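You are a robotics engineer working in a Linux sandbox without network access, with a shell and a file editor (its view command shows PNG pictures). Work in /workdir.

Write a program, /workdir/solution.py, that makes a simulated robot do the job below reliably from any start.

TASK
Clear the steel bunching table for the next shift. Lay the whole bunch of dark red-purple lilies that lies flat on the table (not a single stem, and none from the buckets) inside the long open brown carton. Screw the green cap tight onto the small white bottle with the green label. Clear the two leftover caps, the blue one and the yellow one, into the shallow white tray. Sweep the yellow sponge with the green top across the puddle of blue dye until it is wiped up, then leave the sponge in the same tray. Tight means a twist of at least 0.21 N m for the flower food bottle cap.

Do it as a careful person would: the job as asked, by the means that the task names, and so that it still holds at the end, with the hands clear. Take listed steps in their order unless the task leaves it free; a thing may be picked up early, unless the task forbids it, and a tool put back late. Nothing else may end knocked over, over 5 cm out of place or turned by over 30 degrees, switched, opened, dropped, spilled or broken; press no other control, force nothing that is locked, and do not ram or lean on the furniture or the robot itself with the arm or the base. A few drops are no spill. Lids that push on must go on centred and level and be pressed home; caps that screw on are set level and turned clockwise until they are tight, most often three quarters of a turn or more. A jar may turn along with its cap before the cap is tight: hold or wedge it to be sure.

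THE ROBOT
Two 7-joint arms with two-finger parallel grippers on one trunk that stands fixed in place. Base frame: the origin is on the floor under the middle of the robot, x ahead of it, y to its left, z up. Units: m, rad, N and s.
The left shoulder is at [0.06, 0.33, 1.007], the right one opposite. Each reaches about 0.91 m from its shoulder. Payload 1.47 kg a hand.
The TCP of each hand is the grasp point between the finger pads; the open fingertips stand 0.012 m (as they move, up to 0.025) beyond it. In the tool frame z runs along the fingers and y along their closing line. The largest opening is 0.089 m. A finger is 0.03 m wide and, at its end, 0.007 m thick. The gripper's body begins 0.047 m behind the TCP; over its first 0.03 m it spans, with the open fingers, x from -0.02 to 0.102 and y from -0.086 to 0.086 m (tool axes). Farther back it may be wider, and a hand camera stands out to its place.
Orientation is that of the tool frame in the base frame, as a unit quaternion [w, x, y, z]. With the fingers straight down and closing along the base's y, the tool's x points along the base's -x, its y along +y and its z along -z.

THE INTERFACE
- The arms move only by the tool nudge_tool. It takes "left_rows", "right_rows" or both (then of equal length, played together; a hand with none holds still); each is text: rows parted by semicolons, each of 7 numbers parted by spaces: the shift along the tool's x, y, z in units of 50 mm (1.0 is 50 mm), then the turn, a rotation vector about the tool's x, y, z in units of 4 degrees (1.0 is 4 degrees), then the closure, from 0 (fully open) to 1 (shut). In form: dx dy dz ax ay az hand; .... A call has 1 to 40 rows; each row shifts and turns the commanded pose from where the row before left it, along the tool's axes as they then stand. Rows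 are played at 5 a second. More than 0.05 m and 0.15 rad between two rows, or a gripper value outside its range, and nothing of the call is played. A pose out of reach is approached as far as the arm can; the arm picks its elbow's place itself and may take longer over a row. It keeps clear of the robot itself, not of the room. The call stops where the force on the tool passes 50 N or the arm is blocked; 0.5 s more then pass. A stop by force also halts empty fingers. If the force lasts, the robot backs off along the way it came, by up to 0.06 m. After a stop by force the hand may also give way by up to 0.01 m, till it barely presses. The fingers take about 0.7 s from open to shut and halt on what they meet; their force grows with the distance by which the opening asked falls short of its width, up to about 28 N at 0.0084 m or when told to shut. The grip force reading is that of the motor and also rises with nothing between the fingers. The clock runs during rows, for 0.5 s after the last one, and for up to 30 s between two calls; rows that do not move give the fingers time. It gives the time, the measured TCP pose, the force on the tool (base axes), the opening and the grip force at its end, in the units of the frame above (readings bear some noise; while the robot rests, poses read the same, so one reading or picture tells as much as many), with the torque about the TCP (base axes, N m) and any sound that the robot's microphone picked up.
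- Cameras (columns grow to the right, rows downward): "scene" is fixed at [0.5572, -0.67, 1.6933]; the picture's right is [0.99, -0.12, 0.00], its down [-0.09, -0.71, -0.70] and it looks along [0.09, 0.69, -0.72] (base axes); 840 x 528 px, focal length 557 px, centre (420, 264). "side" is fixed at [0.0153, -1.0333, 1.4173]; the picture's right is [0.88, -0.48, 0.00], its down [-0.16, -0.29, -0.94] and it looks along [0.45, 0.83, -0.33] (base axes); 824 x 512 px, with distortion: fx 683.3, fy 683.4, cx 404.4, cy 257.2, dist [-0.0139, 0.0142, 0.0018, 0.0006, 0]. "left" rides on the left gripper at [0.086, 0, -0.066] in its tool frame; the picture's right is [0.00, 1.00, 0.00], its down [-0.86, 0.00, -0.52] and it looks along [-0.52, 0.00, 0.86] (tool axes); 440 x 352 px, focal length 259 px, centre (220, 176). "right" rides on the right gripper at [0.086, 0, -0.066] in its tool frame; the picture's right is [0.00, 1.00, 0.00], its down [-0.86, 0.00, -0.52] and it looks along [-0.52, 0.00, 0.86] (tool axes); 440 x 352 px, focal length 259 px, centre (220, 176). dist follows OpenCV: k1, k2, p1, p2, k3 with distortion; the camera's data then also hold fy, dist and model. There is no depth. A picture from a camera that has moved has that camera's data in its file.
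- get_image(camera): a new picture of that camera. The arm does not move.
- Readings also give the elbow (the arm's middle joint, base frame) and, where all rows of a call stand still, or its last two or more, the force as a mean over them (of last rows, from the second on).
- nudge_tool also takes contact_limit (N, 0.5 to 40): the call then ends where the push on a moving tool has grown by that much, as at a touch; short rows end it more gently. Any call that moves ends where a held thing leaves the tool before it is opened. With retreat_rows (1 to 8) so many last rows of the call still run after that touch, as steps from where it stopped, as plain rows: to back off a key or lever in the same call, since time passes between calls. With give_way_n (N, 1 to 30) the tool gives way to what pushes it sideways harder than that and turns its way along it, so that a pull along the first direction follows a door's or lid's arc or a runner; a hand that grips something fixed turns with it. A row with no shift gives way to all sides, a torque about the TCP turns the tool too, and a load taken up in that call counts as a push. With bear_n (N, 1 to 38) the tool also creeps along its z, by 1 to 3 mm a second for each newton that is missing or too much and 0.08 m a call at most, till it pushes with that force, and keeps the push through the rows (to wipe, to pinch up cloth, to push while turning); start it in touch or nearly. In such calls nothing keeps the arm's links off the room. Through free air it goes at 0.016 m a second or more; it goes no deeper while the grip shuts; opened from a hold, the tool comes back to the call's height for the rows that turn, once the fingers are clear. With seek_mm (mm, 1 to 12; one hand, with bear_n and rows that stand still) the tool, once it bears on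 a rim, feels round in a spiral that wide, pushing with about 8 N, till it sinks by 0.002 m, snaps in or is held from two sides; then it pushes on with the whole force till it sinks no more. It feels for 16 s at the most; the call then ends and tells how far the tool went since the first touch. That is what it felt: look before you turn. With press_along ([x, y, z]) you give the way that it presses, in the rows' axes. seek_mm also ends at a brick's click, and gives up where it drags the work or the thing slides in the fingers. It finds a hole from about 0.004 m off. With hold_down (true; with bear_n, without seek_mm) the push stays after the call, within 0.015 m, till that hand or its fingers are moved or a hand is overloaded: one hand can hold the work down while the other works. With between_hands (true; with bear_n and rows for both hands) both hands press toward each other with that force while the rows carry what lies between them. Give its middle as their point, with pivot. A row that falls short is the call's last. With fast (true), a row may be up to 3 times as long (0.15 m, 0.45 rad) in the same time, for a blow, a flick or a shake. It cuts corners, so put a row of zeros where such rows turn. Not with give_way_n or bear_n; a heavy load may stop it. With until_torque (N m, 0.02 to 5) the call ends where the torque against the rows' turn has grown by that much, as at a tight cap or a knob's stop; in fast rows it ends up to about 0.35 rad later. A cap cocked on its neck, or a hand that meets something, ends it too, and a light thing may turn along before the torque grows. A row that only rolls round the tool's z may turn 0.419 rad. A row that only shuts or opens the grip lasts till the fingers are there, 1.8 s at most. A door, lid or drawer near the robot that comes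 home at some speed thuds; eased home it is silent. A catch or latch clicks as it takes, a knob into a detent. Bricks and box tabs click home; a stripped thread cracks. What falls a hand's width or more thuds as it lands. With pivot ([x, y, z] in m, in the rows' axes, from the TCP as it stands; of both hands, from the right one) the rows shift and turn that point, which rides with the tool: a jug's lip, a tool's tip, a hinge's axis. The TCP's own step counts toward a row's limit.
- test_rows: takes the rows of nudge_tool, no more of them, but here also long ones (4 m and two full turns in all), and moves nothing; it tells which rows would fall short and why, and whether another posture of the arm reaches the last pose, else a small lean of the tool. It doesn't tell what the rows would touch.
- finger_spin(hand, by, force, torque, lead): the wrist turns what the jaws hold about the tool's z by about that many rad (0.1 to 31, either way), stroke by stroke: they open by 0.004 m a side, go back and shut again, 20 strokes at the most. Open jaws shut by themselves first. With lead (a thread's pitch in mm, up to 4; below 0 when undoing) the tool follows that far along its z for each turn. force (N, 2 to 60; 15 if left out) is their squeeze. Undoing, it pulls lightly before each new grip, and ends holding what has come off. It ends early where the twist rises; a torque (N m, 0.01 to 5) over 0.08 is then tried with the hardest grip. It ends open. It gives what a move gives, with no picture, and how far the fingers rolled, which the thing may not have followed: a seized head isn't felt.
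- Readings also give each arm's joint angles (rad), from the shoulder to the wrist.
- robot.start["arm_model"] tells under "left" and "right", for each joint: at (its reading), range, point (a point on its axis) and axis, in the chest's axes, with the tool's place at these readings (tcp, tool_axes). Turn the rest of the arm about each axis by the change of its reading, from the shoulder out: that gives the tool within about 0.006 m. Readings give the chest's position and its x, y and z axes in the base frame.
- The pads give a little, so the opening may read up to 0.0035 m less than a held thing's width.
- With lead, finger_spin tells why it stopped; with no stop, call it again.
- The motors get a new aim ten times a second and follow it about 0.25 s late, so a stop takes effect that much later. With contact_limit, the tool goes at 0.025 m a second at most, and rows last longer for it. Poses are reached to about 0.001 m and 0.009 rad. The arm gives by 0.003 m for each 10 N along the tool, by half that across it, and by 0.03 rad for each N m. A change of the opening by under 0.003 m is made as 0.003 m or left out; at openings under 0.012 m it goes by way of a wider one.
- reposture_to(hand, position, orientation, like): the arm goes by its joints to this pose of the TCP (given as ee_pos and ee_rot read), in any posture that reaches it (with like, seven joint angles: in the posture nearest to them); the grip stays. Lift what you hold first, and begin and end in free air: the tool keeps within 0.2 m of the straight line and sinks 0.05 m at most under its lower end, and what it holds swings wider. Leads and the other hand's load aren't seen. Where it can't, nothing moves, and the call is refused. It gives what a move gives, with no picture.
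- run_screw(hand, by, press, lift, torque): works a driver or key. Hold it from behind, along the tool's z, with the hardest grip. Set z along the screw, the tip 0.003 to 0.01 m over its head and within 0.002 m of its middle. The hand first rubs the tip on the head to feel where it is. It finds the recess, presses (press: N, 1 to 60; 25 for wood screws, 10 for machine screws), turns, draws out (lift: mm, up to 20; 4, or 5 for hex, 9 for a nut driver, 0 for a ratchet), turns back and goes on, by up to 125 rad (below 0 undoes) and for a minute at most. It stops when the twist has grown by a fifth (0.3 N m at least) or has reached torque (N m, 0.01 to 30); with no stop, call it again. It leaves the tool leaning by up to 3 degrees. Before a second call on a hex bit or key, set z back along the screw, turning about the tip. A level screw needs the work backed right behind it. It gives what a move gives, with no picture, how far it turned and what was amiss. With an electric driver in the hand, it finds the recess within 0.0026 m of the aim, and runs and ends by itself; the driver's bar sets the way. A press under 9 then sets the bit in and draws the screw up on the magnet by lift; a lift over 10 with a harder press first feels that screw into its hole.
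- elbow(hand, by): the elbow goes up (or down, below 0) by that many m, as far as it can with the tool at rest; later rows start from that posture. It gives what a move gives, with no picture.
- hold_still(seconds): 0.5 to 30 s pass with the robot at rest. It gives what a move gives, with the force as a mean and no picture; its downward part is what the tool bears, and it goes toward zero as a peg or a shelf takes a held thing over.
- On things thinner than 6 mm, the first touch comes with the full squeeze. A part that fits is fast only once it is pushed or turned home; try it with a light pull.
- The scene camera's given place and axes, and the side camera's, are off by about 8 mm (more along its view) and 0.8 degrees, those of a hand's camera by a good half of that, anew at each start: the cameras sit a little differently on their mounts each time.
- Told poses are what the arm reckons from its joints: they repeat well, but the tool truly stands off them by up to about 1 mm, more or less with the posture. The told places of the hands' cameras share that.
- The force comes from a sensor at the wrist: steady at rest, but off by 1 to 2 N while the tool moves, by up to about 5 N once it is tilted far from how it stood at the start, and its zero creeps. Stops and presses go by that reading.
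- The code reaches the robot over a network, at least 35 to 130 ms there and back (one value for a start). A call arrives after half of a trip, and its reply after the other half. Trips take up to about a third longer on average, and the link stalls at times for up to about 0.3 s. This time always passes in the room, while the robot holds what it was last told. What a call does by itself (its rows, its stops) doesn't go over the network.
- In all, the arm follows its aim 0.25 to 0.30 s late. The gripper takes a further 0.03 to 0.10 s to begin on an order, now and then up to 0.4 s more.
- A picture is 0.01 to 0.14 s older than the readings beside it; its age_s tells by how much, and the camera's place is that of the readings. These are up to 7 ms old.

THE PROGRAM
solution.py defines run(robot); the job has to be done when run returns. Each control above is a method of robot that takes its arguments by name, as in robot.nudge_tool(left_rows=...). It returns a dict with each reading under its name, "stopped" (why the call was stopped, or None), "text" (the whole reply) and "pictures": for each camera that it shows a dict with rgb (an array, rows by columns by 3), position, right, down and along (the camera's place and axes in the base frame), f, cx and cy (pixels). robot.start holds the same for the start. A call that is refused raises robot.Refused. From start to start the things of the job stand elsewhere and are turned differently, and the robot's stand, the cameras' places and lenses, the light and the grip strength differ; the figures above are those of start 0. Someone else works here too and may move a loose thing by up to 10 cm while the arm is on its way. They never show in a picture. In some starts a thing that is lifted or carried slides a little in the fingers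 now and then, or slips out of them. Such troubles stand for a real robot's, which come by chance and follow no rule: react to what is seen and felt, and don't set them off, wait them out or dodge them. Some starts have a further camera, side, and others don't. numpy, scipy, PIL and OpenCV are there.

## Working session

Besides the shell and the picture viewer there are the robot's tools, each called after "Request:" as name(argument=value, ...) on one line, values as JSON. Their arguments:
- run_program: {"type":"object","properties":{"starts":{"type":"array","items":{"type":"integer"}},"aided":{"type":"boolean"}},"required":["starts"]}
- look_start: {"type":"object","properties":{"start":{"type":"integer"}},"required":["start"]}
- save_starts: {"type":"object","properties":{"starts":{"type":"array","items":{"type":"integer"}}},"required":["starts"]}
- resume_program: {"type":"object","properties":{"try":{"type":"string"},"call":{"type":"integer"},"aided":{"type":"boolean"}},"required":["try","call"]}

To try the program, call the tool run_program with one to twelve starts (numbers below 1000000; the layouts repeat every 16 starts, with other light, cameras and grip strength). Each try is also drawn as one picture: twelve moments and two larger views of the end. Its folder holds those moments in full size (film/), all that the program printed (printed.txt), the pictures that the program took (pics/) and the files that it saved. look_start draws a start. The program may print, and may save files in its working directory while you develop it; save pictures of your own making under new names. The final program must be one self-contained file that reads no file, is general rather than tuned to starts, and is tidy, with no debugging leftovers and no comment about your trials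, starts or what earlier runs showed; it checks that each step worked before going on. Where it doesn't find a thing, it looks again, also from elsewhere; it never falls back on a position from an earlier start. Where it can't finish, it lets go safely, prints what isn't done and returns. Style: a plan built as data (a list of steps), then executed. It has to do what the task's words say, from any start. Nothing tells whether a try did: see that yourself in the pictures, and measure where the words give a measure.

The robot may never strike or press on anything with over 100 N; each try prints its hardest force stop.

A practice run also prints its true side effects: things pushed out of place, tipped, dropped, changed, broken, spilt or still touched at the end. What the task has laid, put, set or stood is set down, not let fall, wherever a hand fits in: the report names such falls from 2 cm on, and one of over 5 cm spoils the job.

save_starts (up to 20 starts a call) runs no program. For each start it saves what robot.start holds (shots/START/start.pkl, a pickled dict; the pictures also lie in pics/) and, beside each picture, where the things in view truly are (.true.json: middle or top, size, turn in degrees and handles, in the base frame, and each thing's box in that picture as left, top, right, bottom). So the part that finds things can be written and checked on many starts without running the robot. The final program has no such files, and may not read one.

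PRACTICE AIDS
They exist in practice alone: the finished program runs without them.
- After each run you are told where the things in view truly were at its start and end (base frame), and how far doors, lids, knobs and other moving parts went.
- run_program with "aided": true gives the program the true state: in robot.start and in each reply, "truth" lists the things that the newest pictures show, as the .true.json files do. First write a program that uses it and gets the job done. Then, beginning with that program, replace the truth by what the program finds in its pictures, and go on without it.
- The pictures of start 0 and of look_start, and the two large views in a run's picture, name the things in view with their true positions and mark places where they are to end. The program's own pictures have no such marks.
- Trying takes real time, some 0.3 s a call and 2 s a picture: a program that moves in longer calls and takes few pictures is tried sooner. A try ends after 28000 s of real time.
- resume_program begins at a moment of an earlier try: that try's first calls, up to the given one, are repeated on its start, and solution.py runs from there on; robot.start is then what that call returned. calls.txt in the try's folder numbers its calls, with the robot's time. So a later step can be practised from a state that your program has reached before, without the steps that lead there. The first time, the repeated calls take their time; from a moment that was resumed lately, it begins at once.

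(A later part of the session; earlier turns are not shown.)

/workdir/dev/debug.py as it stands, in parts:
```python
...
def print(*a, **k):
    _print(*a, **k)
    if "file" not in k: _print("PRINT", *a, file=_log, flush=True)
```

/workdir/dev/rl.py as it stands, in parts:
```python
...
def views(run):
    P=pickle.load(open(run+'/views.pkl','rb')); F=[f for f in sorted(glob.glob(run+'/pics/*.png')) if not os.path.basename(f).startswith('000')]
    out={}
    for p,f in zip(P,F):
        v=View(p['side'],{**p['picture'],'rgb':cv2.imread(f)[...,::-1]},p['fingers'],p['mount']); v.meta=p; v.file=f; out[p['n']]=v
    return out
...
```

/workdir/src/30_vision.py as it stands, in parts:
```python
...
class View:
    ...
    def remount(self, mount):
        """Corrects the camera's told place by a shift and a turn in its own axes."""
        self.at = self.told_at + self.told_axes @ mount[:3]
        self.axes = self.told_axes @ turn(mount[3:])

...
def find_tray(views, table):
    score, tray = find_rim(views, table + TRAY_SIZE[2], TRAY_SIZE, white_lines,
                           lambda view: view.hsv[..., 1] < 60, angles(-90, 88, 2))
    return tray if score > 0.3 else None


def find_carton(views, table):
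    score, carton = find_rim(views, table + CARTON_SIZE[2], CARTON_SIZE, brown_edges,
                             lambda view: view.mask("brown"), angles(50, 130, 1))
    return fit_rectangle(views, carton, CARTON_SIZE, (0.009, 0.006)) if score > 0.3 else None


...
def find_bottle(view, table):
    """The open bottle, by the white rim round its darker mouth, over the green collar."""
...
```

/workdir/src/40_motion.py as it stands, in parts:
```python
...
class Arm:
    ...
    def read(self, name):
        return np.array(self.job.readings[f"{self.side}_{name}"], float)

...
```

```bash
cd /workdir; cat dev/sum.py dev/rl.py dev/e6.py
```

```text
import sys,glob,re
for r in sorted(glob.glob('/workdir/runs/'+sys.argv[1]+'*'),key=lambda s:(s[14:17],int(s.split('start')[1]))):
    print('##',r[14:])
    for l in open(r+'/log.txt'):
        l=l.rstrip()
        if l.startswith('PRINT') or 'sound' in l or 'hear' in l or ('STOP' in l and not ('STOP touch' in l and 'lower' in l)) or (len(sys.argv)>2 and re.search(sys.argv[2],l)):
            l=re.sub(r' q \[.*?\]| M \[.*?\]|np.float64| el \[.*?\]','',l); print('  ',l[:int(sys.argv[3]) if len(sys.argv)>3 else 330])
"""load views of a run: V=views(run) -> dict n->View (with .meta)"""
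import sys,glob,pickle,time,os
exec("".join(open(f).read() for f in sorted(glob.glob('/workdir/src/*.py'))))
np.set_printoptions(precision=4,suppress=True,linewidth=200)
def views(run):
    P=pickle.load(open(run+'/views.pkl','rb')); F=[f for f in sorted(glob.glob(run+'/pics/*.png')) if not os.path.basename(f).startswith('000')]
    out={}
    for p,f in zip(P,F):
        v=View(p['side'],{**p['picture'],'rgb':cv2.imread(f)[...,::-1]},p['fingers'],p['mount']); v.meta=p; v.file=f; out[p['n']]=v
    return out
def sheet(ims,cols,path='/workdir/out/m.png',scale=1,labels=None):
    ims=[cv2.resize(np.ascontiguousarray(i.clip(0,255).astype(np.uint8)),None,fx=scale,fy=scale,interpolation=cv2.INTER_AREA if scale<1 else cv2.INTER_CUBIC) for i in ims]
    for i,l in zip(ims,labels or []): cv2.putText(i,str(l),(3,14),0,.45,(255,0,0),1)
    ims+= [ims[0]*0]*(-len(ims)%cols)
    cv2.imwrite(path,np.vstack([np.hstack(ims[i:i+cols]) for i in range(0,len(ims),cols)])[...,::-1])
if __name__=='__main__' and len(sys.argv)>2:
    V=views(glob.glob('/workdir/runs/'+sys.argv[1])[0]); ns=[int(a) for a in sys.argv[2:]]
    sheet([V[n].rgb for n in ns],min(3,len(ns)),labels=ns)

def run(robot):
    job = Job(robot); arm = job.left; pose = arm.pose
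    for cam in ("scene", "left"):
        for t in robot.get_image(camera=cam).get("truth") or []:
            if t["name"].startswith("alst"):
                print(cam, t, "in tool", (np.array(t["centre"]) - pose[:3]) @ axes_of(pose), pose, arm.read("grip_width"))
```

```bash
cd /workdir && cat > dev/t8.py <<'E'
exec(open('/workdir/dev/rl.py').read().split("if __name__")[0])
import json
for run in sorted(glob.glob('/workdir/runs/012*')):
    V=views(run); v=V[min(V)]; T={}
    for w in list(V.values())[:14]:
        for t in w.meta['truth'] or []:
            if 'centre' in t: T.setdefault(t['name'],t)
    last=[w for w in V.values() if w.side=='right'][-1]; v.remount(last.meta['mount']); tb=last.meta['table']
    c=find_carton([v],tb); b=find_bottle(v,tb); t=find_tray([v],tb)
    e=lambda x,n: None if x is None else (1000*(x.at[:2]-T[n]['centre'][:2])).round(0)
    print(run[-12:],v.side,'carton',e(c,'open bouquet carton'),c and round(np.degrees(c.yaw),1),'bottle',e(b,'flower food bottle'),np.array(T['flower food bottle']['centre'][:2])-T['open bouquet carton']['centre'][:2],'tray',e(t,'ornament tray'))
E
python3 dev/t8.py; grep -h "wipe_dye\|stow" runs/012*/log.txt | grep -o " w 0\.04[0-9]* " | sort | uniq -c
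```

```text
/012_start16 right carton None None bottle None [-0.216 -0.089] tray [-3. -1.]
/012_start17 right carton None None bottle None [-0.178 -0.115] tray [-3. -2.]
/012_start18 right carton None None bottle None [-0.23  -0.074] tray [-2.  1.]
/012_start19 right carton None None bottle None [-0.17  -0.106] tray [-3. -2.]
/012_start20 right carton None None bottle None [-0.222 -0.034] tray [ 1. -1.]
/012_start21 right carton None None bottle None [-0.214 -0.045] tray [ 0. -2.]
/012_start22 right carton None None bottle None [-0.241 -0.049] tray [-3. -0.]
/012_start23 right carton None None bottle None [-0.224 -0.059] tray [-1.  1.]
/012_start24 right carton None None bottle None [-0.171 -0.082] tray [0. 1.]
/012_start25 right carton None None bottle None [-0.21  -0.043] tray [-3.  1.]
/012_start26 right carton None None bottle None [-0.222 -0.115] tray [ 0. -1.]
/012_start27 right carton None None bottle None [-0.169 -0.089] tray [-2. -0.]
     29  w 0.046 
      9  w 0.0461 
     32  w 0.0464 
     27  w 0.0465 
     12  w 0.0467 
     20  w 0.0468 
     24  w 0.0469 
      6  w 0.0471 
      2  w 0.0472 
     21  w 0.0473 
      4  w 0.0475 
      1  w 0.0476 
      1  w 0.0481 
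      2  w 0.0496 
      3  w 0.0497 
```

```bash
cd /workdir && grep -n "lay the lilies" runs/012_start27/log.txt; sed -n '/===== lay the lilies in the carton$/,/met something/p' runs/012_start27/log.txt | sed -E 's/ q \[[^]]*\]| el \[[^]]*\]//g' | cut -c1-250
```

```text
61:===== lay the lilies in the carton
99:PRINT To lay the lilies in the carton: the bunch met something on the way down
139:===== lay the lilies in the carton True 233.8
===== lay the lilies in the carton
    choose_lay -> Lay(behind=0.09, pitch=np.float64(0.09999999999958199), pose=array([ 0.8857,  0.0649,  0.9682, -1.6449,  0.7402, -0.2455]), gap=np.float64(0.06805309122089065)) 0.8s
    room_to_draw -> 0.038 0.0s
    room_to_draw -> 0.038 0.0s
#43 t97.6 lay_bunch>nudge_carton>grip left n2  p [0.4   0.45  1.218 0.002 0.664 0.005] sl0.254 F [-0.1, 0.0, -0.1] M [-0.04, -0.04, 0.01] w 0.0196 0.0  
#44 t99.4 lay_bunch>nudge_carton>go left n1 {'hand': 'left', 'by': 0.2} p [0.401 0.45  1.218 0.002 0.664 0.005] sl0.254 F [0.1, -0.2, 0.3] M [-0.01, 0.03, 0.02] w 0.0196 0.0  {'left hand out of reach, approached as far as the arm can': 'row 1'}
#45 t102.4 lay_bunch>nudge_carton>go>move left n12  p [ 0.625  0.232  1.222  0.025  0.611 -0.017] sl0.122 F [0.2, -0.1, 0.4] M [-0.02, 0.04, 0.01] w 0.0196 0.1  
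#46 t105.6 lay_bunch>nudge_carton>go>move left n12  p [ 0.818  0.12   1.037 -0.004  0.493 -0.001] sl0.005 F [-0.1, 0.3, 0.0] M [-0.06, -0.02, -0.02] w 0.0196 0.1  
#47 t108.0 lay_bunch>nudge_carton>move left n2 {'contact_limit': 3} p [0.819 0.121 0.994 0.004 0.493 0.003] sl0.018 F [0.3, 0.1, 0.6] M [-0.03, 0.08, 0.0] w 0.0196 0.0  
#48 t110.6 lay_bunch>nudge_carton left n2 {'contact_limit': 8} p [0.778 0.119 0.994 0.006 0.483 0.001] sl0.053 F [0.4, -0.3, -0.2] M [0.0, 0.03, 0.0] w 0.0196 0.0 STOP touch {'stopped in row 2 (left hand)': "the force on the tool changed by as much a
#49 t111.8 lay_bunch>nudge_carton>move left n3  p [0.79  0.119 1.043 0.006 0.483 0.001] sl0.026 F [0.4, -0.1, 0.1] M [-0.01, 0.06, 0.01] w 0.0196 0.0  
#50 t113.4 lay_bunch>nudge_carton>grip left n2  p [0.79  0.119 1.044 0.004 0.483 0.001] sl0.026 F [0.6, 0.0, 0.2] M [-0.03, 0.09, 0.0] w 0.0888 0.0  
#51 t116.7 look_from>park>go>move right n13  p [ 0.4   -0.451  1.216  0.004  0.664  0.01 ] sl0.254 F [0.1, 0.4, -0.3] M [-0.03, -0.02, -0.03] w 0.0888 0.0  
#52 t118.9 see_carton>look_from>go>move left n8  p [ 0.7    0.001  1.201 -0.004  0.732  0.   ] sl0.034 F [0.4, 0.0, -0.2] M [-0.03, 0.02, -0.01] w 0.0888 0.2  
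#53 LOOK left | openton [0.88, -0.095, 0.922] -87.0 
    find_carton -> Thing(at=array([ 0.8789, -0.0954,  0.9864]), yaw=np.float64(1.6192487789433885)) 1.4s
    choose_lay -> Lay(behind=0.09, pitch=np.float64(0.09999999999995678), pose=array([ 0.8854,  0.0716,  0.918 , -1.6789,  0.6834, -0.2665]), gap=np.float64(0.01763372371695414)) 1.1s
    room_to_draw -> 0.0 0.0s
#54 t123.7 locate>look_from>go>move left n8  p [ 0.569  0.18   1.21  -0.004  0.702  0.001] sl0.178 F [0.2, -0.3, 0.2] M [0.0, 0.03, 0.02] w 0.0888 0.0  
#55 t125.9 locate>look_from>go>move left n8  p [ 0.439  0.361  1.223  0.006  0.66  -0.004] sl0.247 F [0.0, -0.1, 0.7] M [-0.02, 0.05, 0.01] w 0.0888 0.1  
#56 LOOK left
    saw | bunch [0.5974 0.4047] -88 | yellow cap [0.7202 0.0406] 0 | blue cap [0.7199 0.1407] 0
#57 t128.8 lay_bunch>take_bunch>grip left n2  p [ 0.44   0.362  1.222  0.006  0.656 -0.004] sl0.246 F [0.0, -0.2, 0.3] M [0.01, 0.0, 0.02] w 0.0639 0.0  
#58 t131.4 lay_bunch>take_bunch>go>move left n10  p [ 0.521  0.433  1.089 -0.805  0.41  -0.1  ] sl0.229 F [0.0, 0.2, 0.4] M [-0.05, 0.04, -0.01] w 0.0639 0.0  
#59 t132.3 lay_bunch>take_bunch>go left n1 {'hand': 'left', 'by': 0.2} p [ 0.521  0.433  1.089 -0.805  0.409 -0.099] sl0.228 F [0.3, 0.1, 0.4] M [-0.03, 0.05, -0.01] w 0.0639 0.0  {'left hand out of reach, approached as far as the arm can': 'row 1'}
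#60 t134.7 lay_bunch>take_bunch>go>move left n9  p [ 0.593  0.495  0.968 -1.534  0.182 -0.195] sl0.153 F [0.3, -0.4, 0.5] M [0.05, 0.04, 0.01] w 0.0639 0.0  
#61 LOOK left
    stems_offset -> 0.0010000000000000009 0.0s
#62 t138.3 lay_bunch>take_bunch left n3 {'contact_limit': 4} p [ 0.594  0.496  0.898 -1.534  0.184 -0.188] sl0.175 F [0.5, 0.3, 0.6] M [-0.04, 0.09, -0.02] w 0.0639 0.1  
#63 t139.7 lay_bunch>take_bunch>grip left n2  p [ 0.594  0.496  0.898 -1.537  0.186 -0.185] sl0.176 F [0.3, 0.2, 0.9] M [0.04, 0.05, -0.07] w 0.0276 27.6  
#64 t141.4 lay_bunch>move left n4  p [ 0.593  0.497  0.928 -1.534  0.181 -0.194] sl0.166 F [0.3, 0.5, -2.1] M [0.25, 0.06, -0.01] w 0.0276 28.2  
#65 t143.7 <module>>lay_bunch>go left n1 {'hand': 'left', 'by': 0.2} p [ 0.594  0.497  0.928 -1.534  0.184 -0.191] sl0.166 F [0.4, 0.2, -2.3] M [0.27, 0.07, -0.02] w 0.0276 28.2  {'left hand out of reach, approached as far as the arm can': 'row 1'}
#66 t147.2 lay_bunch>go>move left n14  p [ 0.514  0.363  0.986 -1.245  0.307 -0.298] sl0.278 F [0.5, 0.0, -2.5] M [0.27, 0.2, -0.02] w 0.0265 27.8  
#67 t150.5 lay_bunch>go>move left n13  p [ 0.658  0.195  1.036 -1.156  0.295 -0.281] sl0.135 F [0.1, 0.1, -2.1] M [0.24, 0.15, -0.01] w 0.0265 28.0  
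#68 t153.8 lay_bunch>go>move left n13  p [ 0.776  0.079  1.068 -1.273  0.403 -0.267] sl0.019 F [0.4, 0.2, -2.3] M [0.25, 0.18, -0.02] w 0.0265 27.6  
#69 t157.8 lay_bunch>go>move left n13  p [ 0.866  0.079  1.026 -1.675  0.68  -0.266] sl0.008 F [0.4, 0.0, -2.7] M [0.26, 0.07, 0.0] w 0.0265 28.0  
#70 t159.2 lay_bunch>move left n4  p [ 0.875  0.074  0.978 -1.677  0.679 -0.263] sl0.006 F [0.6, 0.1, -2.2] M [0.26, 0.14, -0.02] w 0.0265 28.3  
#71 t161.7 lay_bunch>lower left n2 {'contact_limit': 4.0} p [ 0.883  0.073  0.943 -1.661  0.696 -0.291] sl0.007 F [0.3, 0.2, -2.3] M [0.25, 0.08, -0.03] w 0.0265 28.1 STOP touch {'stopped in row 2 (left hand)': "the force on the tool changed by as mu
PRINT To lay the lilies in the carton: the bunch met something on the way down
```

```bash
cd /workdir && cat runs/01[012]*/log.txt | grep -oE " w 0\.[0-9]+ [0-9.]+" | awk '{w=sprintf("%.3f",$2); if(!(w in lo)||$3<lo[w])lo[w]=$3; if($3>hi[w])hi[w]=$3; n[w]++} END{for(w in n) print w,n[w],lo[w],hi[w]}' | sort; grep -h "left the tool" runs/*/log.txt | sed -E 's/ q \[[^]]*\]| el \[[^]]*\]//g' | cut -c1-330
```

```text
0.019 16 0.0 0.1
0.020 69 0.0 0.5
0.021 6 0.0 0.1
0.026 11 27.5 28.4
0.027 9 26.8 28.0
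0.028 110 20.4 28.5
0.029 68 21.5 28.2
0.030 18 24.8 28.5
0.031 8 20.2 21.3
0.032 2 0.0 
0.033 4 27.6 28.0
0.034 4 27.6 28.2
0.035 11 24.9 25.9
0.036 7 25.0 25.9
0.037 597 9.9 21.8
0.038 95 15.2 20.2
0.041 3 0.1 0.3
0.042 51 0.0 0.9
0.043 2 0.4 0.7
0.046 162 3.8 8.1
0.047 260 4.6 7.9
0.048 18 6.1 7.6
0.050 337 0.0 0.2
0.051 43 0.0 0.2
0.052 5 0.0 0.1
0.054 20 0.0 0.1
0.055 68 0.0 0.3
0.056 18 0.0 0.3
0.057 30 0.0 0.2
0.058 348 0.0 0.2
0.059 121 0.0 0.2
0.060 196 0.0 0.3
0.062 45 0.0 0.2
0.064 155 0.0 22.0
0.065 10 13.1 21.3
0.066 27 15.6 27.0
0.067 1 20.8 20.8
0.071 5 0.0 0.1
0.072 22 0.0 0.1
0.074 32 0.0 0.2
0.075 179 0.0 0.2
0.082 9 0.0 0.2
0.087 6 0.0 0.1
0.088 319 0.0 0.2
0.089 2074 0.0 0.3
#156 t376.2 clear_cap>put_in_tray>go>move right n32  p [0.566 0.039 0.931 0.102 0.626 0.325] sl0.234 F [-0.4, -0.1, -0.1] M [0.01, -0.04, -0.02] w 0.0329 0.0 STOP stopped in row 14 (right hand): the held thing left the tool; the commanded pose is now the measured one {'stopped in row 14 (right hand)': 'the held thing left the to
PRINT To put the yellow cap in the tray: the right hand did not get there: stopped in row 14 (right hand): the held thing left the tool; the commanded pose is now the measured one
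#138 t296.7 clear_cap>put_in_tray>go>move right n12  p [0.621 0.01  0.912 0.732 0.439 0.373] sl0.184 F [0.3, -0.5, 0.3] M [0.05, 0.05, 0.06] w 0.0323 0.0 STOP stopped in row 12 (right hand): the held thing left the tool; the commanded pose is now the measured one {'stopped in row 12 (right hand)': 'the held thing left the tool; 
PRINT To put the blue cap in the tray: the right hand did not get there: stopped in row 12 (right hand): the held thing left the tool; the commanded pose is now the measured one
#167 t349.2 clear_cap>put_in_tray>go>move right n12  p [0.586 0.018 0.947 0.331 0.54  0.162] sl0.195 F [-1.0, 0.2, -0.5] M [-0.01, -0.18, -0.03] w 0.032 0.0 STOP stopped in row 9 (right hand): the held thing left the tool; the commanded pose is now the measured one {'stopped in row 9 (right hand)': 'the held thing left the tool;
PRINT To put the yellow cap in the tray: the right hand did not get there: stopped in row 9 (right hand): the held thing left the tool; the commanded pose is now the measured one
```

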